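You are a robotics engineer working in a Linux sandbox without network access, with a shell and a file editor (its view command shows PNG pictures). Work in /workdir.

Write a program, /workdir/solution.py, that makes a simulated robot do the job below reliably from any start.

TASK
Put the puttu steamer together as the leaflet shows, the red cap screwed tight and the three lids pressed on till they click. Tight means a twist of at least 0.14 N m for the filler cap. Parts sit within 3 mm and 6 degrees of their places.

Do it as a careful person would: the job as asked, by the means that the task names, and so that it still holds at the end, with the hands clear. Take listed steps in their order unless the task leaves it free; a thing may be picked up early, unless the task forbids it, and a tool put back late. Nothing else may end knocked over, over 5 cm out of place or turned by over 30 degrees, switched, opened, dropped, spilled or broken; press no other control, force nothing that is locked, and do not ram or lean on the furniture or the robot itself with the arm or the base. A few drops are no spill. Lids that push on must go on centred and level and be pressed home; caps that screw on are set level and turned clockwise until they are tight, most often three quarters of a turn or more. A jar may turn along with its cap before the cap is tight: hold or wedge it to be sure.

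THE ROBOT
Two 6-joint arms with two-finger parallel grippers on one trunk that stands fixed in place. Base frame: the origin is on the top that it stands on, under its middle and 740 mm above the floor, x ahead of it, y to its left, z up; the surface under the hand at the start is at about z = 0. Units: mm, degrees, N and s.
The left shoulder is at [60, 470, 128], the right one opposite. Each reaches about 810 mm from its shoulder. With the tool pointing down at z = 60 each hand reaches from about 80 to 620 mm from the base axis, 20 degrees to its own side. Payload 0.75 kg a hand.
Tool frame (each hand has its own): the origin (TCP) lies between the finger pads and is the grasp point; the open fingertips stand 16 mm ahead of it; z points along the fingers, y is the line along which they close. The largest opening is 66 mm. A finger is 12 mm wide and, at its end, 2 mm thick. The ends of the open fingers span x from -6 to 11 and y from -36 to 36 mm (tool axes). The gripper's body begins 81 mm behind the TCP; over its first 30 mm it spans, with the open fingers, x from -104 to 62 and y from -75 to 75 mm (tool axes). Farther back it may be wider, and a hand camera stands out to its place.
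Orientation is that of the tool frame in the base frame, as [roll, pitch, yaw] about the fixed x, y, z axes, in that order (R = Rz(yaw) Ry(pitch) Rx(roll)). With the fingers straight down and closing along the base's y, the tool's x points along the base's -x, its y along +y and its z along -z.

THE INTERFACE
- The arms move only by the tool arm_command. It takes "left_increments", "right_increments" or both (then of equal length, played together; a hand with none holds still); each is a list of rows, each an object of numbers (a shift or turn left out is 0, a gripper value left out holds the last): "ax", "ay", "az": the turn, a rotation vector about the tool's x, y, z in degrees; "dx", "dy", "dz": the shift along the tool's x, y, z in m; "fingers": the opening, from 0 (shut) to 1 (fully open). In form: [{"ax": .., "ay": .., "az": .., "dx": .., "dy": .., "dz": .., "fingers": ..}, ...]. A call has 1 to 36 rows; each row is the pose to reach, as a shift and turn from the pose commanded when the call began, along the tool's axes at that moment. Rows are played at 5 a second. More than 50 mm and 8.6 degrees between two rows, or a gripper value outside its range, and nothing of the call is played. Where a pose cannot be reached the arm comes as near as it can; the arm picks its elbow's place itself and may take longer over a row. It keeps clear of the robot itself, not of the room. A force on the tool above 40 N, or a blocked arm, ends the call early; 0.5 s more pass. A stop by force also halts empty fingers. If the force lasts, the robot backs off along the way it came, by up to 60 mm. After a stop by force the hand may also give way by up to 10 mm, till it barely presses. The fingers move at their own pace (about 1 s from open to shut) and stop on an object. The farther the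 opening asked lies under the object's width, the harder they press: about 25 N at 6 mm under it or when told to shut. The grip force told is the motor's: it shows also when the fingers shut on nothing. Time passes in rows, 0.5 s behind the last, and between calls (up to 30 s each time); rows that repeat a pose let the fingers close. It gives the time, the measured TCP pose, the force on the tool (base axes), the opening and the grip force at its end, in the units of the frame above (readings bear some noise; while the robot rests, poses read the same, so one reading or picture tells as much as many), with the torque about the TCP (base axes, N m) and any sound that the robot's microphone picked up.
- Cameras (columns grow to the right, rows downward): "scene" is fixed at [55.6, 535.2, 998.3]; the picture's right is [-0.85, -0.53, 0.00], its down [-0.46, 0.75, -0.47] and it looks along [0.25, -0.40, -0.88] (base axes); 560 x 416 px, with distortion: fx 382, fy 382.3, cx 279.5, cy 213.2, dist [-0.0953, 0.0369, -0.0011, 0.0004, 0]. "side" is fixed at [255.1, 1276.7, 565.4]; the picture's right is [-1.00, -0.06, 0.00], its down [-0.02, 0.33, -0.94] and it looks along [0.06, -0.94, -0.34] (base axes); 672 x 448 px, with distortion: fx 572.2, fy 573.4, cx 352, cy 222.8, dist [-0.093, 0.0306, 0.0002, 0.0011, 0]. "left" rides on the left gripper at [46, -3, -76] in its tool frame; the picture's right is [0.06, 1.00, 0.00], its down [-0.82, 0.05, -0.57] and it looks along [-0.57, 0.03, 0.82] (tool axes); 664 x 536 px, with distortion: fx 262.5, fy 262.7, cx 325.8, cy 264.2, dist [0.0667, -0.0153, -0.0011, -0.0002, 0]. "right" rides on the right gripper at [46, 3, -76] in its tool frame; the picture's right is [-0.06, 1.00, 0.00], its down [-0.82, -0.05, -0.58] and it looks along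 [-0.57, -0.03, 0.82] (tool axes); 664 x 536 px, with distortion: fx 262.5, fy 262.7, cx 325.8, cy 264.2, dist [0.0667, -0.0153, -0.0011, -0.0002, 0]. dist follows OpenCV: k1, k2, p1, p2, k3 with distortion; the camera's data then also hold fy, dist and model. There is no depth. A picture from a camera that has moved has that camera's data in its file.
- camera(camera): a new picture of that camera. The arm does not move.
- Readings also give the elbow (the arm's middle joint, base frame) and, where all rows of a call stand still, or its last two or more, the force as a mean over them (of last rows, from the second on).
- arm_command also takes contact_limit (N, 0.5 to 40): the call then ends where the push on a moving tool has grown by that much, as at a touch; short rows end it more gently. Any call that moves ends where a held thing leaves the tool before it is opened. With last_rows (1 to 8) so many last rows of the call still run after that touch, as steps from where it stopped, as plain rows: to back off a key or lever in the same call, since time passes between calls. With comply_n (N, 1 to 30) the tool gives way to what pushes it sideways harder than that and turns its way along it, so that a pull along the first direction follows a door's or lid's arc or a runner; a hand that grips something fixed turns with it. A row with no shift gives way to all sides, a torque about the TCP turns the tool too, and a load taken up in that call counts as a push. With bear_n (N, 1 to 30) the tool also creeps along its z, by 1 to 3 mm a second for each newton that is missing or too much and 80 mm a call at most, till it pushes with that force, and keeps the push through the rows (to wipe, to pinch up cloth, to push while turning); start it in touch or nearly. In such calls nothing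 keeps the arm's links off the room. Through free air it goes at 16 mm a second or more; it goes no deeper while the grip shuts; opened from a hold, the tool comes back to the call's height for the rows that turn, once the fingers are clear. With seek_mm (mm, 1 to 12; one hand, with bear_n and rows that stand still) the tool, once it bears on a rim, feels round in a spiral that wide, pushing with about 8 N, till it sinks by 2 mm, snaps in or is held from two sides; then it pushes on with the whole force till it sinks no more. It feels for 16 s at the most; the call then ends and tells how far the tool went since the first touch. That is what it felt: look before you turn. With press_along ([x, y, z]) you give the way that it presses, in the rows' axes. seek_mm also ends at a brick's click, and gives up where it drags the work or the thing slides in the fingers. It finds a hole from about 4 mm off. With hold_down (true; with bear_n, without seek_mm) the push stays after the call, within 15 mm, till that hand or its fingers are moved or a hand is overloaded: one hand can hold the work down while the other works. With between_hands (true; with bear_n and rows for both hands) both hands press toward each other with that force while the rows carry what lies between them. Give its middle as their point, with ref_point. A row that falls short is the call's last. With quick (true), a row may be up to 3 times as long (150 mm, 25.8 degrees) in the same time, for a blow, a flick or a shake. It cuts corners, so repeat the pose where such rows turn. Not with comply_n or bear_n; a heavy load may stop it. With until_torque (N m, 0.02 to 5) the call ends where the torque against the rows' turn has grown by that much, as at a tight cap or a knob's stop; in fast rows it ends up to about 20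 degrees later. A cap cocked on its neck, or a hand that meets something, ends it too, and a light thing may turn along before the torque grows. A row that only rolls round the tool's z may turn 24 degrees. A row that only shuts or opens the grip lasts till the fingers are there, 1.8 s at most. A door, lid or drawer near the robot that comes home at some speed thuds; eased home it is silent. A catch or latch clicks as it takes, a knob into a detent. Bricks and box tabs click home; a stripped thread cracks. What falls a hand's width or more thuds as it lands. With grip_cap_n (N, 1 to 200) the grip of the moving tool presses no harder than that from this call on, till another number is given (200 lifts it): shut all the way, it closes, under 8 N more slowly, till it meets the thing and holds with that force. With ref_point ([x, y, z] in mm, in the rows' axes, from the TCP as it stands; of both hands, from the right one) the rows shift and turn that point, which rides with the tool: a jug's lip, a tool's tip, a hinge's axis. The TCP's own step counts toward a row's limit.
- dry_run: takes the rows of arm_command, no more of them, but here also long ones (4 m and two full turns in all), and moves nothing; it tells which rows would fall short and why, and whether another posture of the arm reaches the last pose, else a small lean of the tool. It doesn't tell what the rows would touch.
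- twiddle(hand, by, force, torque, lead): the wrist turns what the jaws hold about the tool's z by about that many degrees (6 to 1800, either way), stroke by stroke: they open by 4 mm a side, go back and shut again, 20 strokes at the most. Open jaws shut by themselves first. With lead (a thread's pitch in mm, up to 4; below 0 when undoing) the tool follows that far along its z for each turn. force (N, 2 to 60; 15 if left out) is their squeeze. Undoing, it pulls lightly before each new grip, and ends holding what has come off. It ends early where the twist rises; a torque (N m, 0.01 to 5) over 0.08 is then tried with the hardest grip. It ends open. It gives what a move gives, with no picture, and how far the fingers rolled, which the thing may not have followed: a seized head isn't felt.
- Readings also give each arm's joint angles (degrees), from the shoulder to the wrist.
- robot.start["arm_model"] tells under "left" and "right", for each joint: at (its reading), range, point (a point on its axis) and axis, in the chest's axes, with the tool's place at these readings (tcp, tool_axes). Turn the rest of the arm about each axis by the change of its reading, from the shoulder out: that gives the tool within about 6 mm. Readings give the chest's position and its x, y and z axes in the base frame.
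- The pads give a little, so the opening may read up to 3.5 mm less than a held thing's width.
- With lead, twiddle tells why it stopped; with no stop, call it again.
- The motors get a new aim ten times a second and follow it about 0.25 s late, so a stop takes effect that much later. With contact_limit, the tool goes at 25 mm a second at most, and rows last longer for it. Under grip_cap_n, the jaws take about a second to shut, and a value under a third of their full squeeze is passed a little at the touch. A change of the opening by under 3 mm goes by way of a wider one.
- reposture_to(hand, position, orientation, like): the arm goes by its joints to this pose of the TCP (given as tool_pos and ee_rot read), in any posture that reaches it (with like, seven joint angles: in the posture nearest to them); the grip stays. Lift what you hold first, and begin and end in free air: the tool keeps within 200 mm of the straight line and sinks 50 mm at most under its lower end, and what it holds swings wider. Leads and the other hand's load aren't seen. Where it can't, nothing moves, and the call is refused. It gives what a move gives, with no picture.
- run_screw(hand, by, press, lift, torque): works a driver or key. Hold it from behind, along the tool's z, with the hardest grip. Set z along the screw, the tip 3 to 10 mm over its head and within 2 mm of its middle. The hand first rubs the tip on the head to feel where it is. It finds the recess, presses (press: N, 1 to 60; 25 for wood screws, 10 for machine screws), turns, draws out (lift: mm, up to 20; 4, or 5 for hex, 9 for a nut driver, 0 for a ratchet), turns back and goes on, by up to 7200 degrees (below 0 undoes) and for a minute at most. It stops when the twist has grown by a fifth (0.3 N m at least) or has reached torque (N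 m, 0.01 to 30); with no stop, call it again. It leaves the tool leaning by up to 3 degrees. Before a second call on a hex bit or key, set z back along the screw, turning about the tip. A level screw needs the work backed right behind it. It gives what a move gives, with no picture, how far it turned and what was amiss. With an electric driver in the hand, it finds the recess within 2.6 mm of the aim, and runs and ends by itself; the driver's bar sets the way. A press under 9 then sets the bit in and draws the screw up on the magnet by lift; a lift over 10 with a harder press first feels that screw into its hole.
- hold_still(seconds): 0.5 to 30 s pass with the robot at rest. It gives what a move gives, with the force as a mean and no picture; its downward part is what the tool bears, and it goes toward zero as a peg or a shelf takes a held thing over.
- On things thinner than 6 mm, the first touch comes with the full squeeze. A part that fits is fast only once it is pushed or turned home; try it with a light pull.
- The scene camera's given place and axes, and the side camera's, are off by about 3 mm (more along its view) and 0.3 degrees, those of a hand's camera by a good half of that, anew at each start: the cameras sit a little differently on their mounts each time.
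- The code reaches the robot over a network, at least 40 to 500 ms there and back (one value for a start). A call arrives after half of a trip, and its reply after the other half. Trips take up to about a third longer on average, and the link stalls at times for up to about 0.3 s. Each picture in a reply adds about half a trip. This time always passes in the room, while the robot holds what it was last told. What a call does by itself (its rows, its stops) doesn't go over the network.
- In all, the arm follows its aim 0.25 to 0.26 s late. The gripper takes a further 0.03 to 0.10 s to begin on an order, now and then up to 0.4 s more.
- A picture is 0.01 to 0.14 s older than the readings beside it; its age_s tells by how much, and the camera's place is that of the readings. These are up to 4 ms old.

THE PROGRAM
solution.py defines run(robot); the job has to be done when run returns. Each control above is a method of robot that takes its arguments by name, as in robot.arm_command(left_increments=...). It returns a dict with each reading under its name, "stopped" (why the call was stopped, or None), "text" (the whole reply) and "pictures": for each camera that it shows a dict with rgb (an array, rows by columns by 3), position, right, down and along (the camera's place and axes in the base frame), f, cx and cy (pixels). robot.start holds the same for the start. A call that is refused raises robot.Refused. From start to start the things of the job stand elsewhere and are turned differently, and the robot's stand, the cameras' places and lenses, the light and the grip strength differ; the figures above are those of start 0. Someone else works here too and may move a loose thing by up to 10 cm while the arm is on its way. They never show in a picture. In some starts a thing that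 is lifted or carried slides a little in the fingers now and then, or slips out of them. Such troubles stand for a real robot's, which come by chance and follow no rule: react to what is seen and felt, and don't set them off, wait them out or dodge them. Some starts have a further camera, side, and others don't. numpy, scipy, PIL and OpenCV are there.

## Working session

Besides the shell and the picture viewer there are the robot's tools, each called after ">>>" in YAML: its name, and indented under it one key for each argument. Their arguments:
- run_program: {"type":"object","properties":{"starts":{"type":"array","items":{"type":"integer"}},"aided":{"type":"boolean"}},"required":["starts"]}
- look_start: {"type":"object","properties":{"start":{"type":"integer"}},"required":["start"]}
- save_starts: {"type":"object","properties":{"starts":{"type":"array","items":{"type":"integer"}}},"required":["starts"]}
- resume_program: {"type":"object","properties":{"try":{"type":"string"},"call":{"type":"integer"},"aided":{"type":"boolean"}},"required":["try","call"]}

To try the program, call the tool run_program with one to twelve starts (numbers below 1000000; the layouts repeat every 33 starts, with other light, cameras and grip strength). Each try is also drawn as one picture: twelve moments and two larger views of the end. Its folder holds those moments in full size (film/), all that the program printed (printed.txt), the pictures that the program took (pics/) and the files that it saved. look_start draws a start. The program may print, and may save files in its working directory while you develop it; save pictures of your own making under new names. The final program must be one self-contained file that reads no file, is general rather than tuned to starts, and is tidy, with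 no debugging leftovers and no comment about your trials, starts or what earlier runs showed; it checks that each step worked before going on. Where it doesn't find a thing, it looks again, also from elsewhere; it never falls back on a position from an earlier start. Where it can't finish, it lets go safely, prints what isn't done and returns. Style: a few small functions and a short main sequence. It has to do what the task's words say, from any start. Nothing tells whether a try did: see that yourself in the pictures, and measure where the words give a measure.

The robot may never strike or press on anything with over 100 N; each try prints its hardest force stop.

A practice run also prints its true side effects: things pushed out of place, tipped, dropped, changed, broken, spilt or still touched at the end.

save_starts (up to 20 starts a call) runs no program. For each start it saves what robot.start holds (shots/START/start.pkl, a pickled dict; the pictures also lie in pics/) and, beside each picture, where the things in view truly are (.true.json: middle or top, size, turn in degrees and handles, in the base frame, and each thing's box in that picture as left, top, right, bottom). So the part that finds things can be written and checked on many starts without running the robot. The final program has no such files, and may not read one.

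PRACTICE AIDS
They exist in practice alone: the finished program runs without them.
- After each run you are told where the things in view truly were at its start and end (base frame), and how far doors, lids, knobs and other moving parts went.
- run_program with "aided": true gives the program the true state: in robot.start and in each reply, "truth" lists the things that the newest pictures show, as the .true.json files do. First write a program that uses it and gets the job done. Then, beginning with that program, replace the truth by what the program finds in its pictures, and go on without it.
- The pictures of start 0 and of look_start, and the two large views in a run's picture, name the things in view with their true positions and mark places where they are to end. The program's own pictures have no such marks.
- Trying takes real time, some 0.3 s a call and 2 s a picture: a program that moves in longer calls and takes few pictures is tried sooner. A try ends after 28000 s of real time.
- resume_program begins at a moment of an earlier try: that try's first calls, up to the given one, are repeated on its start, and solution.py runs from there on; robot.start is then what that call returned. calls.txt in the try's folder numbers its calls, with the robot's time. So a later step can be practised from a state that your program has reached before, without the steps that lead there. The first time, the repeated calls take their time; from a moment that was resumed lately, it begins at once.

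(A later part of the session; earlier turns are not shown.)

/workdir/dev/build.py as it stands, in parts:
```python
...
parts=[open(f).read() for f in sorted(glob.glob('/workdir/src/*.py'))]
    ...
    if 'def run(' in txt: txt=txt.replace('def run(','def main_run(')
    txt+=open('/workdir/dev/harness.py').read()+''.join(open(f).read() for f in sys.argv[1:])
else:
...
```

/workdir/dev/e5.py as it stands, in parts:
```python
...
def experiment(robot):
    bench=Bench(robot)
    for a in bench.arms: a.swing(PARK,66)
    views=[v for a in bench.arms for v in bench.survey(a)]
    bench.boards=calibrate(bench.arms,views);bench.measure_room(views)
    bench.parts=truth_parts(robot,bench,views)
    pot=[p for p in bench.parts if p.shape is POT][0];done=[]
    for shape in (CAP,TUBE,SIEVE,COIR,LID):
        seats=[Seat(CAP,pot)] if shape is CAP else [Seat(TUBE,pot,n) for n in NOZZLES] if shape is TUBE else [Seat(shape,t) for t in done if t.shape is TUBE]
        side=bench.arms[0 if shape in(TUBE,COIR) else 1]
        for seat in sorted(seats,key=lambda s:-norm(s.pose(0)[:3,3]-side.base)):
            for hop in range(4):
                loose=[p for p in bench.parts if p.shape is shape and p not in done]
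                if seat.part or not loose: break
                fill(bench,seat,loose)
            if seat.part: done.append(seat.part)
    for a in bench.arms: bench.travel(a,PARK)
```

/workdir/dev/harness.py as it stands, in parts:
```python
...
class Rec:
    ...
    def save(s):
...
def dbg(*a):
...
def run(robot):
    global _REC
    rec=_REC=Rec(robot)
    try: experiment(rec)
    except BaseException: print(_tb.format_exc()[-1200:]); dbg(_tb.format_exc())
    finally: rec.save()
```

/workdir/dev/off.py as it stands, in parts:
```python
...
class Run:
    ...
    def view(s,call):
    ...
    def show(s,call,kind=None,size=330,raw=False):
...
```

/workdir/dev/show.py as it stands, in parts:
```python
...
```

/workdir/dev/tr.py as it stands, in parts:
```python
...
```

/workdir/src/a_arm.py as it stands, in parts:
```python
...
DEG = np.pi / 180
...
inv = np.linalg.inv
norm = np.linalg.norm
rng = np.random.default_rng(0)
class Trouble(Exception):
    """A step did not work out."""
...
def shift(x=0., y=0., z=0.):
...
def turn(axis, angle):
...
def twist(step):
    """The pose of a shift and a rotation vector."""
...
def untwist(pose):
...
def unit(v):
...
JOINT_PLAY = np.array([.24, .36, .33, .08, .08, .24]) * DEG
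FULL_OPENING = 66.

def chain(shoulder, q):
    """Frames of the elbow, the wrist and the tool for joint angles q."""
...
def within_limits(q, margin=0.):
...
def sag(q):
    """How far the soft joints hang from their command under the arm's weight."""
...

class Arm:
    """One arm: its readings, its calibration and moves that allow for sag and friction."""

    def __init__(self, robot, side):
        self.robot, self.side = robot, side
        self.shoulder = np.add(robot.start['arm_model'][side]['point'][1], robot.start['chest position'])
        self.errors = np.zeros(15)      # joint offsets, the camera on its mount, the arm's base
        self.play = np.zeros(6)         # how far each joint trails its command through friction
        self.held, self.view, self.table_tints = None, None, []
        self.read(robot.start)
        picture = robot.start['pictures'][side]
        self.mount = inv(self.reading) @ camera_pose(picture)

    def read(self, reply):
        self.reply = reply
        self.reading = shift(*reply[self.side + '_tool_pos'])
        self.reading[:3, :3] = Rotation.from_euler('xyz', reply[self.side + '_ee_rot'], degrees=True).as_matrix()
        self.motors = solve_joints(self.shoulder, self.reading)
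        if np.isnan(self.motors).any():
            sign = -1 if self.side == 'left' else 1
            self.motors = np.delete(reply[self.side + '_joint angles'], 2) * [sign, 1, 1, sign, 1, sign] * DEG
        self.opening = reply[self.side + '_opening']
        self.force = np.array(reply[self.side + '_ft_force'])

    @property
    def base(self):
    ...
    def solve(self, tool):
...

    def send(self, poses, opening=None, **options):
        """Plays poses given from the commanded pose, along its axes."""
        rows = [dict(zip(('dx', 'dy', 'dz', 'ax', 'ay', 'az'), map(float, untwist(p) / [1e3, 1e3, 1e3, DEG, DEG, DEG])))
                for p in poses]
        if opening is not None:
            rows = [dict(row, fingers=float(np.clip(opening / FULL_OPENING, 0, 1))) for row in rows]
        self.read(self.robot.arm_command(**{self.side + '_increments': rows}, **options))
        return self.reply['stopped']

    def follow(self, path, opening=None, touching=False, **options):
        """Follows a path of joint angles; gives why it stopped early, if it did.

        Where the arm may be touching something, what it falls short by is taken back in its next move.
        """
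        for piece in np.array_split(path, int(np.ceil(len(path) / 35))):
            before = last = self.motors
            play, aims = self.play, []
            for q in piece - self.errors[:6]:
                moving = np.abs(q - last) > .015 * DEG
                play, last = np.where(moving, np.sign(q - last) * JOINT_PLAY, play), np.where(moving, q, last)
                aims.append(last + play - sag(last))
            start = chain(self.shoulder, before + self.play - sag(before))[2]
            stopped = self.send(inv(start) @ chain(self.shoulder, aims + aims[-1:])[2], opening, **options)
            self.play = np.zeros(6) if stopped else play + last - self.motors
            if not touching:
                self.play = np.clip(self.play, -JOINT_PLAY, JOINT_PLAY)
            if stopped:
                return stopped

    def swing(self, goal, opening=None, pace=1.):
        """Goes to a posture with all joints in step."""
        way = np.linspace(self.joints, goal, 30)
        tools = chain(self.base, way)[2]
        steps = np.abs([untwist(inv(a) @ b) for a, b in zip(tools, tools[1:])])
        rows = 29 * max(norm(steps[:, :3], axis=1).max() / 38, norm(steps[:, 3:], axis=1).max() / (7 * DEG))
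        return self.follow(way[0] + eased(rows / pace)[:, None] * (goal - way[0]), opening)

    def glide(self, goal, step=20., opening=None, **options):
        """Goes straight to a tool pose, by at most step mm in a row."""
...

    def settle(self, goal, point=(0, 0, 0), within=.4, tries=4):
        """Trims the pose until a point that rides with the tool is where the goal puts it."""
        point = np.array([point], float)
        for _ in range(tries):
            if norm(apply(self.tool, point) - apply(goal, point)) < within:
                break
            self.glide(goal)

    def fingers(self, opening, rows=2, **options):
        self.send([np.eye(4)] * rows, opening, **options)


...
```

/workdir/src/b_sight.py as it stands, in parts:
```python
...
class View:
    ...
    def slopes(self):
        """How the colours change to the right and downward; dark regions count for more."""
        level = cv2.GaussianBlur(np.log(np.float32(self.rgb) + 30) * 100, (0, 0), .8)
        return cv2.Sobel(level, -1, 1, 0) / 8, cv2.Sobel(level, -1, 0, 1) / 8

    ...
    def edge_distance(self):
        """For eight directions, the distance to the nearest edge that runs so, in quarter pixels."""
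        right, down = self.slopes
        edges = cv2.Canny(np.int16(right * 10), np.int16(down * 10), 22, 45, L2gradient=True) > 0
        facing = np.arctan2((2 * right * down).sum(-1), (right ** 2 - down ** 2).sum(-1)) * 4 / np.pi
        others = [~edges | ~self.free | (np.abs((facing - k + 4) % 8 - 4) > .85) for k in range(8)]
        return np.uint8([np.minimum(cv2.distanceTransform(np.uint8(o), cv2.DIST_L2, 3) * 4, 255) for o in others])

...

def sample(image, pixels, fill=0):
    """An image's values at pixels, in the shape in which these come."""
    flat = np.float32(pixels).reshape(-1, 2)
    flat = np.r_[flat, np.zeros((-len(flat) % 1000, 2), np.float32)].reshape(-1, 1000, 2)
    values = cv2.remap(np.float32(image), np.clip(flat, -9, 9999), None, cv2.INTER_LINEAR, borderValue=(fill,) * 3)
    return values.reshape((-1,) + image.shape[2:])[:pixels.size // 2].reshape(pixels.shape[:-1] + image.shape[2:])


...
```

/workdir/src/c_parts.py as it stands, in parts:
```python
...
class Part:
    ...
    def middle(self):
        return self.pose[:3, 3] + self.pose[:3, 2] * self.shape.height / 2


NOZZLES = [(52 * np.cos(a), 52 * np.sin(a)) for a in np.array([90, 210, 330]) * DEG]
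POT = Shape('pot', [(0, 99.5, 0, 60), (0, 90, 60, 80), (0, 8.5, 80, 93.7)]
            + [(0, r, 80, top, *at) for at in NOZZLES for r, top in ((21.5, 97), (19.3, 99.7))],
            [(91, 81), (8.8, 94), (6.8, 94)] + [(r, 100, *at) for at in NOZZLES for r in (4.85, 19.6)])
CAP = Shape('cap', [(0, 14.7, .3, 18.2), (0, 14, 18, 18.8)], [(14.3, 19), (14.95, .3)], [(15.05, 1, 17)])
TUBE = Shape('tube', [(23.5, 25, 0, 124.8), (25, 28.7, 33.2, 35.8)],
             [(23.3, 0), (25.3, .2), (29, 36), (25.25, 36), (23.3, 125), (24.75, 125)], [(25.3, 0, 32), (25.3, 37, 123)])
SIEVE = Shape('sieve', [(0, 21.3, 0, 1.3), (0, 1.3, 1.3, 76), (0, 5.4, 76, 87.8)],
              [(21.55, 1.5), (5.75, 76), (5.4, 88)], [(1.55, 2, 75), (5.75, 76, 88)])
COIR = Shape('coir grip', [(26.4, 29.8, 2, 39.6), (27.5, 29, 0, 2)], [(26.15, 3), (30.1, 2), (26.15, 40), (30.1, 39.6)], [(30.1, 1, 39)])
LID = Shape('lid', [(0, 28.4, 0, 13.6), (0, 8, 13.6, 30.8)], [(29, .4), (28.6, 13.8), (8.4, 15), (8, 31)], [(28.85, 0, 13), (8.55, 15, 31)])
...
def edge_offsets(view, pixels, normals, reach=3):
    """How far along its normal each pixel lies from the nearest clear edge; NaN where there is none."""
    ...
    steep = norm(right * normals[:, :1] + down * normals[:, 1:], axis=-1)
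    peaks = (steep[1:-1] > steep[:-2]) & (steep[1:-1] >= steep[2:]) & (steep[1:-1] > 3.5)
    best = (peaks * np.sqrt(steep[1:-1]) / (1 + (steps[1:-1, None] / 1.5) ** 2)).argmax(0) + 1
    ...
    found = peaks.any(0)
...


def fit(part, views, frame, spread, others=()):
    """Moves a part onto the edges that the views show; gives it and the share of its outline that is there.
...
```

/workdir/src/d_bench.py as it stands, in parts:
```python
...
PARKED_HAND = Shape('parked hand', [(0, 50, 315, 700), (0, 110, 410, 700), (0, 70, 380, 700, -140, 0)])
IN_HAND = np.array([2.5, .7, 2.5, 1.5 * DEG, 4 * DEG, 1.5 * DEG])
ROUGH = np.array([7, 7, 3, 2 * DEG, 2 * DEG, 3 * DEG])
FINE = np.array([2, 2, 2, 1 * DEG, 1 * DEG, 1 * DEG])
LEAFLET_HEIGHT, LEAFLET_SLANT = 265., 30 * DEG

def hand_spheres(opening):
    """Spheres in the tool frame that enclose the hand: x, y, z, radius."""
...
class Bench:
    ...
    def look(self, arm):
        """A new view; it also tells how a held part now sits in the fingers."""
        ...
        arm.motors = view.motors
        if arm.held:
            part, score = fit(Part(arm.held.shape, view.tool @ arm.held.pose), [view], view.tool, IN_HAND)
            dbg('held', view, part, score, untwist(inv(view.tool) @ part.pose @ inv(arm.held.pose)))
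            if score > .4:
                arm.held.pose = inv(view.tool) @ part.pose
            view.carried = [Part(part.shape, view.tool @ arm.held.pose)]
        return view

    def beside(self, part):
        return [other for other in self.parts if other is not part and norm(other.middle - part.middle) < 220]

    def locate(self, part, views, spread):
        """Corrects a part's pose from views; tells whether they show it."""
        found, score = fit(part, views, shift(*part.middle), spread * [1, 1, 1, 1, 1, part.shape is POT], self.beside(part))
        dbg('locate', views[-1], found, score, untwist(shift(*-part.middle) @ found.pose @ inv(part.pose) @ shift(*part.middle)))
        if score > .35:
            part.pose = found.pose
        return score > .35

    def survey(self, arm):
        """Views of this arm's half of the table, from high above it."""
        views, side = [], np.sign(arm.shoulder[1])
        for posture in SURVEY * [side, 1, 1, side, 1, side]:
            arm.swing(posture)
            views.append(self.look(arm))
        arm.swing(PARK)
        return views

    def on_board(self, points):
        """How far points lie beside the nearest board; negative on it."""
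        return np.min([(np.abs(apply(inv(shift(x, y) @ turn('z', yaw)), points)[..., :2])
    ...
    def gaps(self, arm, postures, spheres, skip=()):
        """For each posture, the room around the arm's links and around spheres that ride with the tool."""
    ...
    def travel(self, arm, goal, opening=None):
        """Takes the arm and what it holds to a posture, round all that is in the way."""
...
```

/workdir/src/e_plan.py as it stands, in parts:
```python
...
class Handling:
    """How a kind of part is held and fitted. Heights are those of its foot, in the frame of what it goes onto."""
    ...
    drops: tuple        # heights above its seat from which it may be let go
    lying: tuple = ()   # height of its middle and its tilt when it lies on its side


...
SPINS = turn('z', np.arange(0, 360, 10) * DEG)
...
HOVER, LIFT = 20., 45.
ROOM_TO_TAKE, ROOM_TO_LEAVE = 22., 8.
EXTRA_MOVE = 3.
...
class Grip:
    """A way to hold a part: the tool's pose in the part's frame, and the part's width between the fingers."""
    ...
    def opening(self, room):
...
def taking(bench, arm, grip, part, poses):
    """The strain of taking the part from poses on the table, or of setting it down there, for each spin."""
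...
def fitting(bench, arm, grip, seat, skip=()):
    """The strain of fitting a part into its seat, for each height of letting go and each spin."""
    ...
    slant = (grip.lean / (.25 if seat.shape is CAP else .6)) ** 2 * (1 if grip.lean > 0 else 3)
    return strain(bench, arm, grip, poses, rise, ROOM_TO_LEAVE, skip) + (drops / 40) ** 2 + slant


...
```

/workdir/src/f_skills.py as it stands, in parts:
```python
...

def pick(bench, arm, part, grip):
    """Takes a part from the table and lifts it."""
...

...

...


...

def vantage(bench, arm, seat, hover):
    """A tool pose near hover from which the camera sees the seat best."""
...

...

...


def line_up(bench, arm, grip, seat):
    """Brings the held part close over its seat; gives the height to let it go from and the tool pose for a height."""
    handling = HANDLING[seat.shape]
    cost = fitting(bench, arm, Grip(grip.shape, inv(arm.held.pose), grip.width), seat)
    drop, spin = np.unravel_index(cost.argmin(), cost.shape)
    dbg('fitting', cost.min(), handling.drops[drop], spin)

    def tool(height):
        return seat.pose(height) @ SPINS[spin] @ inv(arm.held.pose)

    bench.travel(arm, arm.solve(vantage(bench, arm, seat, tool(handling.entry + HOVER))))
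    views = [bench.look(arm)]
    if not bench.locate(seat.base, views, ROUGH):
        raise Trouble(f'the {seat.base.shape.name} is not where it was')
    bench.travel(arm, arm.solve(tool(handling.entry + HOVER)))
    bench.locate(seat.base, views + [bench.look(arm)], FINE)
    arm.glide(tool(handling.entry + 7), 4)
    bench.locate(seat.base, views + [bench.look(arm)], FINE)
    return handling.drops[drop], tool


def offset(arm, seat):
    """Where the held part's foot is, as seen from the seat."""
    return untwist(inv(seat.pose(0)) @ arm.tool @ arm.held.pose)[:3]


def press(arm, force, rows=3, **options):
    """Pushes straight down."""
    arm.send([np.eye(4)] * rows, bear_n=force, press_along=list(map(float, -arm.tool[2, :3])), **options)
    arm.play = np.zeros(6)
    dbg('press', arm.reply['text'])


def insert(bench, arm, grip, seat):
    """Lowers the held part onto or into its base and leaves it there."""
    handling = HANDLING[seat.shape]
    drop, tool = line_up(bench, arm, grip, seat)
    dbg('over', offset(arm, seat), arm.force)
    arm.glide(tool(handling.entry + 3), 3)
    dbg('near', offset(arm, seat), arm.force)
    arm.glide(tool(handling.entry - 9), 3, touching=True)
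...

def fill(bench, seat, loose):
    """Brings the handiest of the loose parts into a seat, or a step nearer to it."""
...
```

View /workdir/view/a.png

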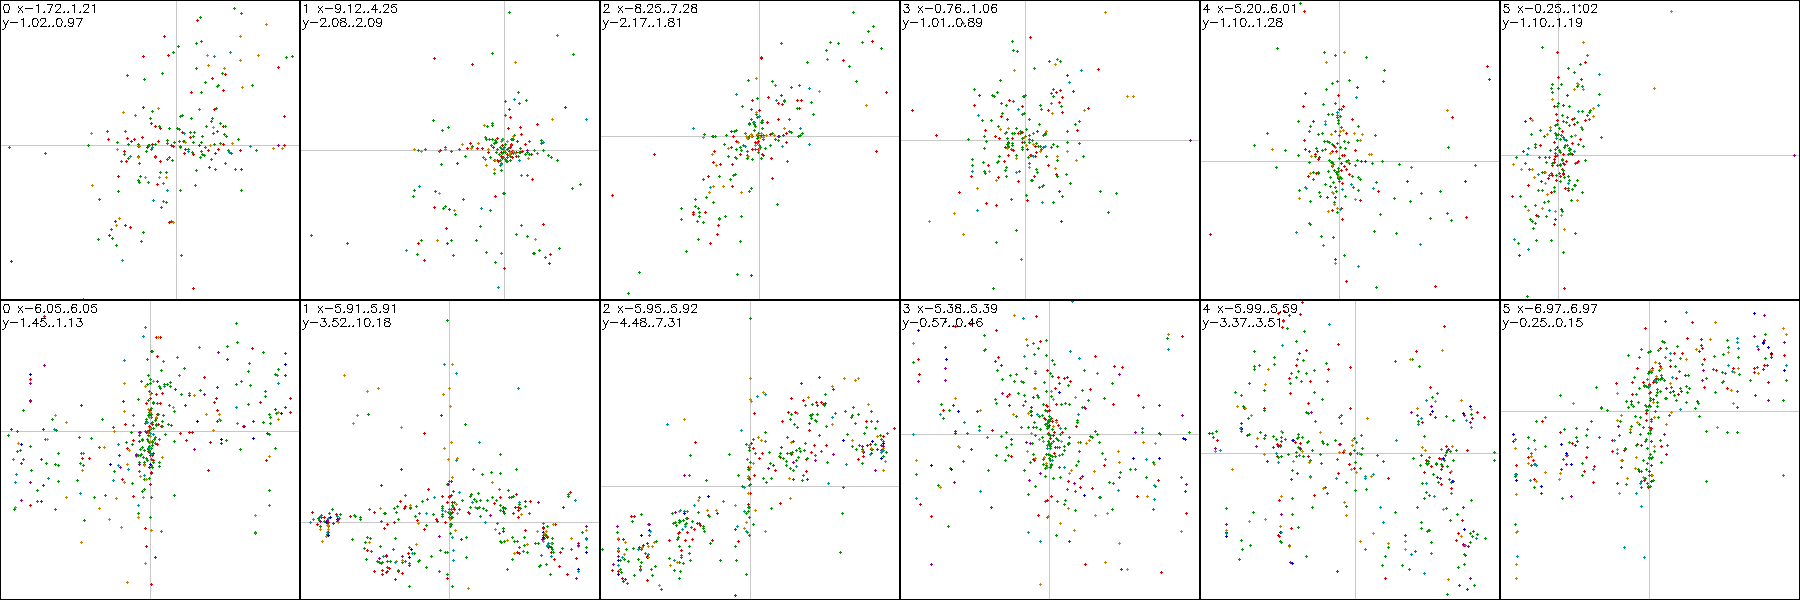

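```bash
cd /workdir
cat > dev/ed.py <<'E'
def sub(f,a,b):
    f='/workdir/'+f;t=open(f).read(); assert a in t,(f,a); open(f,'w').write(t.replace(a,b,1))
def span(f,a,b,new):
    f='/workdir/'+f;t=open(f).read();i=t.index(a);j=t.index(b,i+1) if b else len(t);open(f,'w').write(t[:i]+new+t[j:])
E
cd dev; python3 - <<'E'
from ed import *
sub('src/a_arm.py','FULL_OPENING = 66.','JOINT_STIFFNESS = np.array([43, 265, 227, 10.4, 37, 10.4])\nFULL_OPENING = 66.')
sub('src/a_arm.py','class Arm:','''def bend(q, push):
    """How far the joints give when the tool pushes straight down with so many newtons."""
    heights = chain((0, 0, 0), q + np.r_[np.zeros((1, 6)), np.eye(6) * 1e-3])[2][:, 2, 3]
    return -push * (heights[1:] - heights[0]) / JOINT_STIFFNESS


class Arm:''')
span('src/a_arm.py','    def send(','    def swing(','''    def send(self, poses, opening=None, **options):
        """Plays poses given from the commanded pose, along its axes."""
        rows = [dict(zip(('dx', 'dy', 'dz', 'ax', 'ay', 'az'), map(float, untwist(p) / [1e3, 1e3, 1e3, DEG, DEG, DEG])))
                for p in poses]
        if opening is not None:
            rows = [dict(row, fingers=float(np.clip(opening / FULL_OPENING, 0, 1))) for row in rows]
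        self.read(self.robot.arm_command(**{self.side + '_increments': rows}, **options))
        self.clicks += 'heard: snap' in self.reply['text']
        if self.reply['stopped']:
            self.play = np.zeros(6)
        return self.reply['stopped']

    def follow(self, path, opening=None, push=None, **options):
        """Follows a path of joint angles; gives why it stopped early, if it did.

        With push the tool is in touch with something, and pushes down on it with so many newtons.
        What it then falls short by is taken back in its next move.
        """
        for piece in np.array_split(path, int(np.ceil(len(path) / 35))):
            before = last = self.motors
            friction, aims = np.clip(self.play, -JOINT_PLAY, JOINT_PLAY), []
            for row, q in enumerate(piece - self.errors[:6], 1):
                moving = np.abs(q - last) > .015 * DEG
                friction = friction if push else np.where(moving, np.sign(q - last) * JOINT_PLAY, friction)
                last = np.where(moving, q, last)
                play = friction + bend(last, push or 0) + (self.play - np.clip(self.play, -JOINT_PLAY, JOINT_PLAY)
                                                           - bend(before, push or 0)) * max(1 - row / min(len(piece), 4), 0)
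                aims.append(last + play - sag(last))
            start = chain(self.shoulder, before + self.play - sag(before))[2]
            if self.send(inv(start) @ chain(self.shoulder, aims + aims[-1:])[2], opening, **options):
                return self.reply['stopped']
            self.play = play + last - self.motors
            if push is None:
                self.play = np.clip(self.play, -JOINT_PLAY, JOINT_PLAY)

''')
span('src/a_arm.py','    def settle(','    def fingers(','''    def press(self, push):
        """Pushes down where it is; with no push, it only stops pressing."""
        self.follow(np.tile(self.joints, (4, 1)), push=push)

''')
sub('src/a_arm.py','self.held, self.view, self.table_tints = None, None, []','self.held, self.gripped, self.view, self.table_tints, self.clicks = None, None, None, [], 0')
sub('src/a_arm.py',"        self.force = np.array(reply[self.side + '_ft_force'])\n","        self.force, self.torque = np.array(reply[self.side + '_ft_force']), np.array(reply[self.side + '_ft_torque'])\n")
span('src/d_bench.py','IN_HAND =','LEAFLET_HEIGHT,','''SPREAD_UNITS = np.array([1, 1, 1, DEG, DEG, DEG])
IN_HAND, SLID = np.array([[1.5, 1, 1.5, .7, 1.2, .7], [6, 1, 6, 1.5, 10, 1.5]]) * SPREAD_UNITS
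''')
span('src/d_bench.py','        if arm.held:\n            part, score','    def survey(','''        if arm.held:
            start = Part(arm.held.shape, view.tool @ arm.gripped)
            (part, score), (slid, slid_score) = (fit(start, [view], view.tool, s, self.beside(start)) for s in (IN_HAND, SLID))
            if slid_score > max(score + .12, .55):
                dbg('SLID', score, slid_score)
                part, score, arm.gripped = slid, slid_score, inv(view.tool) @ slid.pose
            dbg('held', view, part, score, untwist(inv(view.tool) @ part.pose @ inv(arm.held.pose)))
            if score > .4:
                arm.held.pose = inv(view.tool) @ part.pose
            view.carried = [Part(part.shape, view.tool @ arm.held.pose)]
        return view

    def beside(self, part):
        return [other for other in self.parts if other is not part and norm(other.middle - part.middle) < 220]

    def locate(self, part, views, doubt, tilt=None):
        """Corrects a part's pose, which is in doubt by so many mm, from views; tells whether they show it."""
        start, frame = Part(part.shape, part.pose), shift(*part.middle)
        if tilt is None:
            tilt = 2.5 if part.tilt > 6 * DEG or part.shape in (TUBE, SIEVE) else .2
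        if tilt < 1:
            start.pose = frame @ turn('z', np.arctan2(part.pose[1, 0], part.pose[0, 0])) @ shift(z=-part.shape.height / 2)
        yaw = doubt / 2 if part.shape is POT or part.tilt > 45 * DEG else 0
        found, score = fit(start, views, frame, SPREAD_UNITS * [doubt, doubt, 2.5, tilt, tilt, yaw], self.beside(part))
        dbg('locate', views[-1], found, score, untwist(inv(frame) @ found.pose @ inv(part.pose) @ frame))
        if score > .45:
            part.pose = found.pose
        return score > .45

''')
sub('src/c_parts.py','''        return self.pose[:3, 3] + self.pose[:3, 2] * self.shape.height / 2
''','''        return self.pose[:3, 3] + self.pose[:3, 2] * self.shape.height / 2

    @property
    def tilt(self):
        return np.arccos(np.clip(self.pose[2, 2], -1, 1))
''')
span('src/e_plan.py','    lying: tuple','SPINS =','''    room: float         # how far the fingers open to let it go there
    lying: tuple = ()   # height of its middle and its tilt when it lies on its side


HANDLING = {CAP: Handling(((13, 30, 9, 0, 30),), 94, 85, (0,), 8),
            TUBE: Handling(((100, 50.5, 4, 0, 60), (80, 50.5, 4, 0, 70), (62, 50.5, 4, 40, 130)), 100, 82.5, (0,), 22, (28, 92 * DEG)),
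            SIEVE: Handling(((82, 11.5, 10, 0, 50), (42, 3, 10, 50, 140)), 125, 17.5, (20, 30, 40, 50, 60), 6, (13, 100 * DEG)),
            COIR: Handling(((24, 60, 6, 0, 60),), 125, 36, (0, 15, 30, 45, 60, 70), 22),
            LID: Handling(((24, 17, 10, 0, 60),), 125, 113, (0,), 22)}
''')
sub('src/e_plan.py','ROOM_TO_TAKE, ROOM_TO_LEAVE = 22., 8.','ROOM_TO_TAKE = 22.')
sub('src/e_plan.py','poses, rise, ROOM_TO_LEAVE, skip)','poses, rise, handling.room, skip)')
span('src/f_skills.py','def pick(','def vantage(','''def close_on(bench, arm, part, grip):
    """Shuts the fingers on a part, which is then the arm's held part."""
    arm.fingers(0)
    dbg('shut', arm.opening, arm.reply[arm.side + '_finger_force'], arm.force)
    if not grip.width - 4.5 < arm.opening < grip.width + 2:
        raise Trouble(f'the {part.shape.name} was missed')
    pose = inv(arm.tool) @ part.pose
    centred = twist(np.r_[0, 0, 0, np.cross(pose[:3, 2], unit(pose[:3, 2] * [1, 0, 1]))]) @ pose
    arm.gripped = shift(y=-centred[1, 3]) @ centred
    arm.held = Part(part.shape, arm.gripped)
    bench.parts.remove(part)


def pick(bench, arm, part, grip):
    """Takes a part from the table and lifts it."""
    spin = SPINS[taking(bench, arm, grip, part, part.pose).argmin()]

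    def tool(back=0.):
        return part.pose @ spin @ grip.tool @ shift(z=-back)

    bench.travel(arm, arm.solve(tool(grip.standoff)), FULL_OPENING)
    views = [bench.look(arm)]
    if not bench.locate(part, views, 7):
        raise Trouble(f'the {part.shape.name} is not where it was')
    arm.glide(tool(grip.standoff - 25))
    bench.locate(part, views + [bench.look(arm)], 2)
    arm.glide(tool(12), 10, grip.opening(ROOM_TO_TAKE))
    arm.glide(tool(), 4, push=0)
    dbg('at grip', untwist(inv(tool()) @ arm.tool))
    close_on(bench, arm, part, grip)
    arm.glide(shift(z=LIFT) @ arm.tool, 12)
    bench.look(arm)


def let_go(bench, arm, grip, room, fall=0.):
    """Opens the fingers and draws the hand back; gives the part."""
    arm.press(0)
    part = Part(grip.shape, arm.tool @ arm.held.pose @ shift(z=-fall))
    way = arm.tool
    arm.fingers(grip.opening(room))
    dbg('opened', untwist(inv(way) @ arm.tool), arm.force)
    arm.held = None
    bench.parts.append(part)
    arm.glide(way @ shift(z=-grip.standoff), 9)
    arm.fingers(FULL_OPENING)
    return part


def set_down(bench, arm, grip, pose):
    """Sets the held part down on the table."""
    grip = Grip(grip.shape, inv(arm.held.pose), grip.width)
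    spin = SPINS[taking(bench, arm, grip, None, pose).argmin()]
    bench.travel(arm, arm.solve(shift(z=LIFT) @ pose @ spin @ grip.tool))
    bench.look(arm)
    tool = pose @ spin @ inv(arm.held.pose)
    arm.glide(shift(z=8) @ tool, 12)
    arm.glide(shift(z=-4) @ tool, 3, push=0)
    dbg('set down', untwist(inv(tool) @ arm.tool), arm.force)
    part = let_go(bench, arm, grip, ROOM_TO_TAKE)
    bench.locate(part, [bench.look(arm)], 7)


''')
span('src/f_skills.py','def line_up(','def fill(','''def line_up(bench, arm, grip, seat):
    """Brings the held part close over its seat; gives the height to let it go from and the tool pose for a height."""
    handling = HANDLING[seat.shape]
    cost = fitting(bench, arm, Grip(grip.shape, inv(arm.held.pose), grip.width), seat)
    drop, spin = np.unravel_index(cost.argmin(), cost.shape)
    dbg('fitting', cost.min(), handling.drops[drop], spin)

    def tool(height):
        return seat.pose(height) @ SPINS[spin] @ inv(arm.held.pose)

    bench.travel(arm, arm.solve(vantage(bench, arm, seat, tool(handling.entry + HOVER))))
    views = [bench.look(arm)]
    if not bench.locate(seat.base, views, 7):
        raise Trouble(f'the {seat.base.shape.name} is not where it was')
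    bench.travel(arm, arm.solve(tool(handling.entry + HOVER)))
    bench.locate(seat.base, views + [bench.look(arm)], 2)
    return handling.drops[drop], tool


def offset(arm, seat):
    """Where the held part's foot is, as seen from the seat."""
    return untwist(inv(seat.pose(0)) @ arm.tool @ arm.held.pose)[:3]


def enter(bench, arm, seat, tool):
    """Lowers the held part over the edge of its base, trying again where it catches."""
    handling = HANDLING[seat.shape]
    for attempt in range(5):
        aside = shift(*rng.normal(size=2) * .4 * attempt)
        for height in (9, 5.5, 3):
            arm.glide(aside @ tool(handling.entry + height), 4)
            dbg('over', offset(arm, seat), arm.force)
            if height < 9 and norm(offset(arm, seat)[:2]) < .7:
                break
        arm.glide(aside @ tool(handling.entry - 11), 3, push=0)
        dbg('entered', offset(arm, seat), arm.force)
        bench.look(arm)
        if offset(arm, seat)[2] < handling.entry - 4:
            return
        arm.glide(shift(z=14) @ arm.tool, 6)
        bench.locate(seat.base, [bench.look(arm)], 1)
    raise Trouble(f'the {seat.shape.name} does not go on')


def insert(bench, arm, grip, seat):
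    """Lowers the held part onto or into its base and leaves it there."""
    handling, clicks = HANDLING[seat.shape], arm.clicks
    drop, tool = line_up(bench, arm, grip, seat)
    enter(bench, arm, seat, tool)
    if seat.shape is LID:
        for push in (10, 16, 24):
            if arm.clicks == clicks:
                arm.press(push)
                dbg('pressed', offset(arm, seat), arm.force)
    else:
        arm.glide(tool(handling.seat + (drop or -3)), 8, push=0)
    dbg('down', offset(arm, seat), arm.force)
    seat.part = let_go(bench, arm, grip, handling.room, drop)
    bench.locate(seat.part, [bench.look(arm)], 2, 3)
    dbg('result', untwist(inv(seat.pose(0)) @ seat.part.pose)[:3], seat.part.tilt / DEG)


def arc(bench, arm, axis, step, opening):
    """Postures that turn the tool step by step about an axis, as far as the arm can go."""
    postures = arm.solve(axis @ turn('z', np.arange(1, 330 * DEG / abs(step)) * step) @ inv(axis) @ arm.tool)
    free = within_limits(postures, 6 * DEG) & (np.abs(np.diff(postures, axis=0, prepend=[arm.joints])) < 3 * abs(step)).all(1)
    postures = postures[:np.argmin(np.r_[free, False])]
    return postures[:np.argmin(np.r_[bench.gaps(arm, postures, hand_spheres(opening)).min(1, initial=9) > 0, False])]


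def screw(bench, arm, grip, seat):
    """Sets the held cap on the neck and turns it until it is tight."""
    _, tool = line_up(bench, arm, grip, seat)
    enter(bench, arm, seat, tool)
    for _ in range(8):
        start = arm.tool
        way = arc(bench, arm, start @ arm.held.pose, -5 * DEG, grip.width)
        stopped = arm.follow(way, push=6, until_torque=.1)
        dbg('turned', len(way), untwist(inv(start) @ arm.tool), offset(arm, seat), arm.force, arm.torque * 100)
        if stopped:
            for _ in range(16):
                arm.send([arm.held.pose @ turn('z', -1 * DEG) @ inv(arm.held.pose)] * 2)
                dbg('step', untwist(inv(start) @ arm.tool), arm.force, arm.torque * 100, [(t['yaw']) for t in arm.reply.get('truth', []) if t['name'] in ('filler cap', 'puttu steamer')])
                if arm.torque[2] > .5:
                    break
            break
        arm.press(0)
        arm.fingers(grip.opening(8))
        cap = Part(CAP, seat.pose(86.5))
        arm.held = None
        arm.glide(shift(z=25) @ arm.tool, 9)
        arm.follow(arc(bench, arm, cap.pose, 8 * DEG, arm.opening)[:-1])
        bench.parts.append(cap)
        bench.locate(cap, [bench.look(arm)], 1.5)
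        tools = cap.pose @ turn('z', np.arange(360) * DEG) @ grip.tool
        goal = tools[np.einsum('nij,ij->n', tools[:, :3, :3], arm.tool[:3, :3]).argmax()]
        arm.glide(shift(z=14) @ goal, 6)
        arm.glide(goal, 4)
        dbg('at grip', untwist(inv(goal) @ arm.tool))
        close_on(bench, arm, cap, grip)
    seat.part = let_go(bench, arm, grip, 8)
    bench.locate(seat.part, [bench.look(arm)], 2, 3)
    dbg('result', untwist(inv(seat.pose(0)) @ seat.part.pose)[:3])


''')
sub('src/f_skills.py','''    centred = twist(np.r_[0, 0, 0, np.cross(pose[:3, 2], unit(pose[:3, 2] * [1, 0, 1]))]) @ pose
''','''    centred = twist(np.r_[0, 0, 0, np.cross(pose[:3, 2], unit(pose[:3, 2] * [1, 0, 1]))]) @ pose
''')
sub('src/b_sight.py','''        return cv2.Sobel(level, -1, 1, 0) / 8, cv2.Sobel(level, -1, 0, 1) / 8''','''        return np.int16(cv2.Sobel(level, -1, 1, 0) * 1.25), np.int16(cv2.Sobel(level, -1, 0, 1) * 1.25)''')
sub('src/b_sight.py','''        right, down = self.slopes
        edges = cv2.Canny(np.int16(right * 10), np.int16(down * 10), 22, 45, L2gradient=True) > 0
''','''        edges = cv2.Canny(*self.slopes, 22, 45, L2gradient=True) > 0
        right, down = np.float32(self.slopes)
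''')
sub('src/c_parts.py','(steep[1:-1] > 3.5)','(steep[1:-1] > 35)')
sub('src/b_sight.py','cv2.remap(np.float32(image), np.clip(flat, -9, 9999), None, cv2.INTER_LINEAR, borderValue=(fill,) * 3)\n    return values.reshape','cv2.remap(image if image.dtype == np.int16 else np.float32(image), np.clip(flat, -9, 9999), None, cv2.INTER_LINEAR)\n    return np.float32(values).reshape')
sub('src/b_sight.py','def sample(image, pixels, fill=0):','def sample(image, pixels):')
sub('dev/e5.py','    pot=[p for p in bench.parts if p.shape is POT][0];done=[]\n','    del views\n    pot=[p for p in bench.parts if p.shape is POT][0];done=[]\n')
sub('dev/harness.py',"    finally: rec.save()","    finally: rec.save(); import resource; dbg('CPU',_tm.process_time(),'MB',resource.getrusage(0).ru_maxrss//1024)")
E
cd ..; python3 dev/build.py dev/e5.py; cd dev; python3 t_eval.py 010_start1
```

```text
61 cap 0.88 0.91 tilt 5.9/8 rel err [ 0.8  0.7 -2.4] held err [-0.8 -2.  -1.8] in tool [3.4 0.2 1.6]
```

>>> run_program:
  starts: [1,2,8,0]
  aided: true

```text
start 1: the program ran to its end; ended at 836 s after 437 calls; force stops 0; side effects: none; picture: runs/011_start1/film.png
truly, at the start (base frame, mm): puttu steamer middle [367.0, -94.0, 50.0], turned -93.0 degrees; puttu tube middle [448.0, 111.0, 75.0], turned -127.0 degrees; coir grip middle [264.0, 215.0, 32.0], turned -5.0 degrees; puttu tube middle [468.0, 290.0, 75.0], turned 63.0 degrees; stemmed sieve middle [333.0, -470.0, 56.0], turned -175.0 degrees; coir grip middle [386.0, 385.0, 20.0], turned 81.0 degrees; puttu tube middle [367.0, 198.0, 75.0], turned -91.0 degrees; stemmed sieve middle [341.0, -559.0, 44.0], turned -42.0 degrees; coir grip middle [178.0, 50.0, 20.0], turned -131.0 degrees; filler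 cap middle [221.0, -317.0, 22.0], turned 11.0 degrees; vented lid middle [218.0, -396.0, 28.0], turned 146.0 degrees; vented lid middle [417.0, -422.0, 28.0], turned 78.0 degrees; vented lid middle [200.0, -219.0, 16.0], turned 109.0 degrees; tube board middle [372.0, 205.0, 6.0], turned -90.0 degrees; sieve board middle [371.0, -392.0, 6.0], turned -90.0 degrees; steamer leaflet middle [647.0, -90.0, 133.0], turned -89.0 degrees
truly, at the end (base frame, mm): puttu steamer middle [366.0, -95.0, 50.0], turned -98.0 degrees; puttu tube middle [417.0, -103.0, 145.0], turned -139.0 degrees; coir grip middle [333.0, -136.0, 138.0], turned -17.0 degrees; puttu tube middle [333.0, -136.0, 145.0], turned 52.0 degrees; stemmed sieve middle [333.0, -136.0, 144.0], turned -127.0 degrees; coir grip middle [347.0, -47.0, 138.0], turned 90.0 degrees; puttu tube middle [346.0, -47.0, 145.0], turned -113.0 degrees; stemmed sieve middle [418.0, -103.0, 144.0], turned 28.0 degrees; coir grip middle [417.0, -103.0, 138.0], turned 151.0 degrees; filler cap middle [366.0, -95.0, 92.0], turned -9.0 degrees; vented lid middle [333.0, -136.0, 211.0], turned 171.0 degrees; vented lid middle [346.0, -47.0, 211.0], turned 130.0 degrees; vented lid middle [417.0, -103.0, 211.0], turned 101.0 degrees; sieve board middle [371.0, -392.0, 6.0], turned -90.0 degrees; tube board middle [372.0, 205.0, 6.0], turned -90.0 degrees

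start 2: the program ran to its end; ended at 583 s after 294 calls; force stops 0; side effects: puttu sieve is still touched; picture: runs/011_start2/film.png
truly, at the start (base frame, mm): puttu steamer middle [397.0, 52.0, 50.0], turned -90.0 degrees; puttu tube middle [434.0, 253.0, 75.0], turned -45.0 degrees; stemmed sieve middle [469.0, -119.0, 56.0], turned -84.0 degrees; coir grip middle [319.0, 334.0, 32.0], turned 162.0 degrees; puttu tube middle [141.0, 69.0, 28.0], turned -33.0 degrees; stemmed sieve middle [610.0, -264.0, 13.0], turned 97.0 degrees; coir grip middle [472.0, 430.0, 32.0], turned -11.0 degrees; puttu tube middle [213.0, 281.0, 75.0], turned 35.0 degrees; stemmed sieve middle [396.0, -218.0, 56.0], turned 47.0 degrees; coir grip middle [314.0, 532.0, 20.0], turned -147.0 degrees; filler cap middle [229.0, -77.0, 10.0], turned -81.0 degrees; vented lid middle [322.0, -405.0, 23.0], turned -16.0 degrees; vented lid middle [275.0, -160.0, 28.0], turned 8.0 degrees; vented lid middle [170.0, -162.0, 16.0], turned -168.0 degrees; tube board middle [357.0, 349.0, 6.0], turned -90.0 degrees; sieve board middle [372.0, -245.0, 6.0], turned -90.0 degrees
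truly, at the end (base frame, mm): puttu steamer middle [394.0, 55.0, 50.0], turned -99.0 degrees; puttu tube middle [445.0, 47.0, 145.0], turned -69.0 degrees; stemmed sieve middle [375.0, 102.0, 144.0], turned -145.0 degrees; coir grip middle [319.0, 334.0, 32.0], turned 162.0 degrees; puttu tube middle [375.0, 103.0, 145.0], turned -2.0 degrees; stemmed sieve middle [610.0, -264.0, 13.0], turned 97.0 degrees; coir grip middle [472.0, 430.0, 32.0], turned -11.0 degrees; puttu tube middle [362.0, 14.0, 145.0], turned 42.0 degrees; stemmed sieve middle [446.0, 51.0, 267.0], turned 162.0 degrees; coir grip middle [314.0, 532.0, 20.0], turned -147.0 degrees; filler cap middle [394.0, 55.0, 92.0], turned -68.0 degrees; vented lid middle [322.0, -405.0, 23.0], turned -16.0 degrees; vented lid middle [275.0, -160.0, 28.0], turned 8.0 degrees; vented lid middle [170.0, -162.0, 16.0], turned -168.0 degrees; steamer leaflet middle [646.0, 67.0, 133.0], turned -92.0 degrees; tube board middle [357.0, 349.0, 6.0], turned -90.0 degrees
Traceback (most recent call last):
  File "solution.py", line 1120, in run
    try: experiment(rec)
         ~~~~~~~~~~^^^^^
  File "solution.py", line 1159, in experiment
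    fill(bench,seat,loose)
    ~~~~^^^^^^^^^^^^^^^^^^
  File "solution.py", line 1074, in fill
    (screw if seat.shape is CAP else insert)(bench, arm, grip, seat)
    ~~~~~~~~~~~~~~~~~~~~~~~~~~~~~~~~~~~~~~~~^^^^^^^^^^^^^^^^^^^^^^^^
  File "solution.py", line 1004, in insert
    enter(bench, arm, seat, tool)
    ~~~~~^^^^^^^^^^^^^^^^^^^^^^^^
  File "solution.py", line 997, in enter
    raise Trouble(f'the {seat.shape.name} does not go on')
<run_path>.Trouble: the sieve does not go on

start 8: the program ran to its end; ended at 195 s after 77 calls; force stops 0; side effects: none; picture: runs/011_start8/film.png
truly, at the start (base frame, mm): puttu steamer middle [372.0, 5.0, 50.0], turned -90.0 degrees; puttu tube middle [363.0, 375.0, 75.0], turned 117.0 degrees; stemmed sieve middle [512.0, -281.0, 56.0], turned -170.0 degrees; coir grip middle [310.0, 486.0, 20.0], turned 88.0 degrees; puttu tube middle [387.0, 201.0, 75.0], turned -99.0 degrees; stemmed sieve middle [415.0, -246.0, 56.0], turned 14.0 degrees; coir grip middle [207.0, 382.0, 32.0], turned 55.0 degrees; puttu tube middle [221.0, 91.0, 63.0], turned -16.0 degrees; stemmed sieve middle [500.0, -455.0, 44.0], turned 28.0 degrees; coir grip middle [466.0, 222.0, 32.0], turned -1.0 degrees; filler cap middle [501.0, -358.0, 22.0], turned -24.0 degrees; vented lid middle [349.0, -440.0, 25.0], turned 90.0 degrees; vented lid middle [172.0, -312.0, 16.0], turned -166.0 degrees; vented lid middle [266.0, -350.0, 28.0], turned -154.0 degrees; tube board middle [358.0, 302.0, 6.0], turned -89.0 degrees; sieve board middle [361.0, -287.0, 6.0], turned -90.0 degrees
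truly, at the end (base frame, mm): puttu steamer middle [366.0, 4.0, 50.0], turned -92.0 degrees; puttu tube middle [363.0, 375.0, 75.0], turned 117.0 degrees; stemmed sieve middle [512.0, -281.0, 56.0], turned -170.0 degrees; coir grip middle [310.0, 486.0, 20.0], turned 88.0 degrees; puttu tube middle [387.0, 201.0, 75.0], turned -99.0 degrees; stemmed sieve middle [415.0, -246.0, 56.0], turned 14.0 degrees; coir grip middle [207.0, 382.0, 32.0], turned 55.0 degrees; puttu tube middle [221.0, 91.0, 63.0], turned -16.0 degrees; stemmed sieve middle [500.0, -455.0, 44.0], turned 28.0 degrees; coir grip middle [466.0, 222.0, 32.0], turned -1.0 degrees; filler cap middle [366.0, 4.0, 95.0], turned 119.0 degrees; vented lid middle [349.0, -441.0, 25.0], turned 90.0 degrees; vented lid middle [172.0, -312.0, 16.0], turned -166.0 degrees; vented lid middle [266.0, -350.0, 28.0], turned -154.0 degrees; steamer leaflet middle [637.0, 20.0, 133.0], turned -91.0 degrees; sieve board middle [361.0, -287.0, 6.0], turned -90.0 degrees
Traceback (most recent call last):
  File "solution.py", line 1120, in run
    try: experiment(rec)
         ~~~~~~~~~~^^^^^
  File "solution.py", line 1159, in experiment
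    fill(bench,seat,loose)
    ~~~~^^^^^^^^^^^^^^^^^^
  File "solution.py", line 1074, in fill
    (screw if seat.shape is CAP else insert)(bench, arm, grip, seat)
    ~~~~~~~~~~~~~~~~~~~~~~~~~~~~~~~~~~~~~~~~^^^^^^^^^^^^^^^^^^^^^^^^
  File "solution.py", line 1046, in screw
    arm.glide(shift(z=25) @ arm.tool, 9)
    ~~~~~~~~~^^^^^^^^^^^^^^^^^^^^^^^^^^^
  File "solution.py", line 219, in glide
    raise Trouble('a pose lies out of reach')
<run_path>.Trouble: a pose lies out of reach

start 0: the program ran to its end; ended at 315 s after 130 calls; force stops 0; side effects: none; picture: runs/011_start0/film.png
truly, at the start (base frame, mm): puttu steamer middle [324.0, -46.0, 50.0], turned 162.0 degrees; puttu tube middle [377.0, 431.0, 63.0], turned 50.0 degrees; stemmed sieve middle [294.0, -336.0, 56.0], turned -153.0 degrees; coir grip middle [232.0, 405.0, 28.0], turned -43.0 degrees; puttu tube middle [438.0, 142.0, 75.0], turned -165.0 degrees; stemmed sieve middle [303.0, -527.0, 44.0], turned -105.0 degrees; coir grip middle [365.0, 255.0, 32.0], turned -70.0 degrees; puttu tube middle [675.0, 263.0, 28.0], turned -92.0 degrees; stemmed sieve middle [406.0, -262.0, 56.0], turned 156.0 degrees; coir grip middle [196.0, 164.0, 27.0], turned 34.0 degrees; filler cap middle [220.0, -373.0, 22.0], turned 179.0 degrees; vented lid middle [307.0, -453.0, 28.0], turned -95.0 degrees; vented lid middle [552.0, -344.0, 16.0], turned -149.0 degrees; vented lid middle [408.0, -527.0, 22.0], turned 39.0 degrees; tube board middle [372.0, 255.0, 6.0], turned -90.0 degrees; steamer leaflet middle [647.0, -62.0, 133.0], turned -89.0 degrees
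truly, at the end (base frame, mm): puttu steamer middle [321.0, -51.0, 50.0], turned 147.0 degrees; puttu tube middle [377.0, 431.0, 63.0], turned 50.0 degrees; stemmed sieve middle [294.0, -336.0, 56.0], turned -153.0 degrees; coir grip middle [232.0, 405.0, 28.0], turned -43.0 degrees; puttu tube middle [520.0, -80.0, 28.0], turned 11.0 degrees; stemmed sieve middle [303.0, -527.0, 44.0], turned -105.0 degrees; coir grip middle [365.0, 255.0, 32.0], turned -70.0 degrees; puttu tube middle [675.0, 263.0, 28.0], turned -92.0 degrees; stemmed sieve middle [406.0, -262.0, 56.0], turned 156.0 degrees; coir grip middle [196.0, 164.0, 27.0], turned 34.0 degrees; filler cap middle [321.0, -51.0, 92.0], turned 173.0 degrees; vented lid middle [307.0, -453.0, 28.0], turned -95.0 degrees; vented lid middle [552.0, -344.0, 16.0], turned -149.0 degrees; vented lid middle [408.0, -527.0, 22.0], turned 39.0 degrees; steamer leaflet middle [647.0, -62.0, 133.0], turned -89.0 degrees; tube board middle [372.0, 255.0, 6.0], turned -90.0 degrees
Traceback (most recent call last):
  File "solution.py", line 1120, in run
    try: experiment(rec)
         ~~~~~~~~~~^^^^^
  File "solution.py", line 1159, in experiment
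    fill(bench,seat,loose)
    ~~~~^^^^^^^^^^^^^^^^^^
  File "solution.py", line 1074, in fill
    (screw if seat.shape is CAP else insert)(bench, arm, grip, seat)
    ~~~~~~~~~~~~~~~~~~~~~~~~~~~~~~~~~~~~~~~~^^^^^^^^^^^^^^^^^^^^^^^^
  File "solution.py", line 1003, in insert
    drop, tool = line_up(bench, arm, grip, seat)
                 ~~~~~~~^^^^^^^^^^^^^^^^^^^^^^^^
  File "solution.py", line 966, in line_up
    bench.travel(arm, arm.solve(vantage(bench, arm, seat, tool(handling.entry + HOVER))))
    ~~~~~~~~~~~~^^^^^^^^^^^^^^^^^^^^^^^^^^^^^^^^^^^^^^^^^^^^^^^^^^^^^^^^^^^^^^^^^^^^^^^^^
  File "solution.py", line 733, in travel
    raise Trouble('the arm was stopped on its way')
<run_path>.Trouble: the arm was stopped on its way
```

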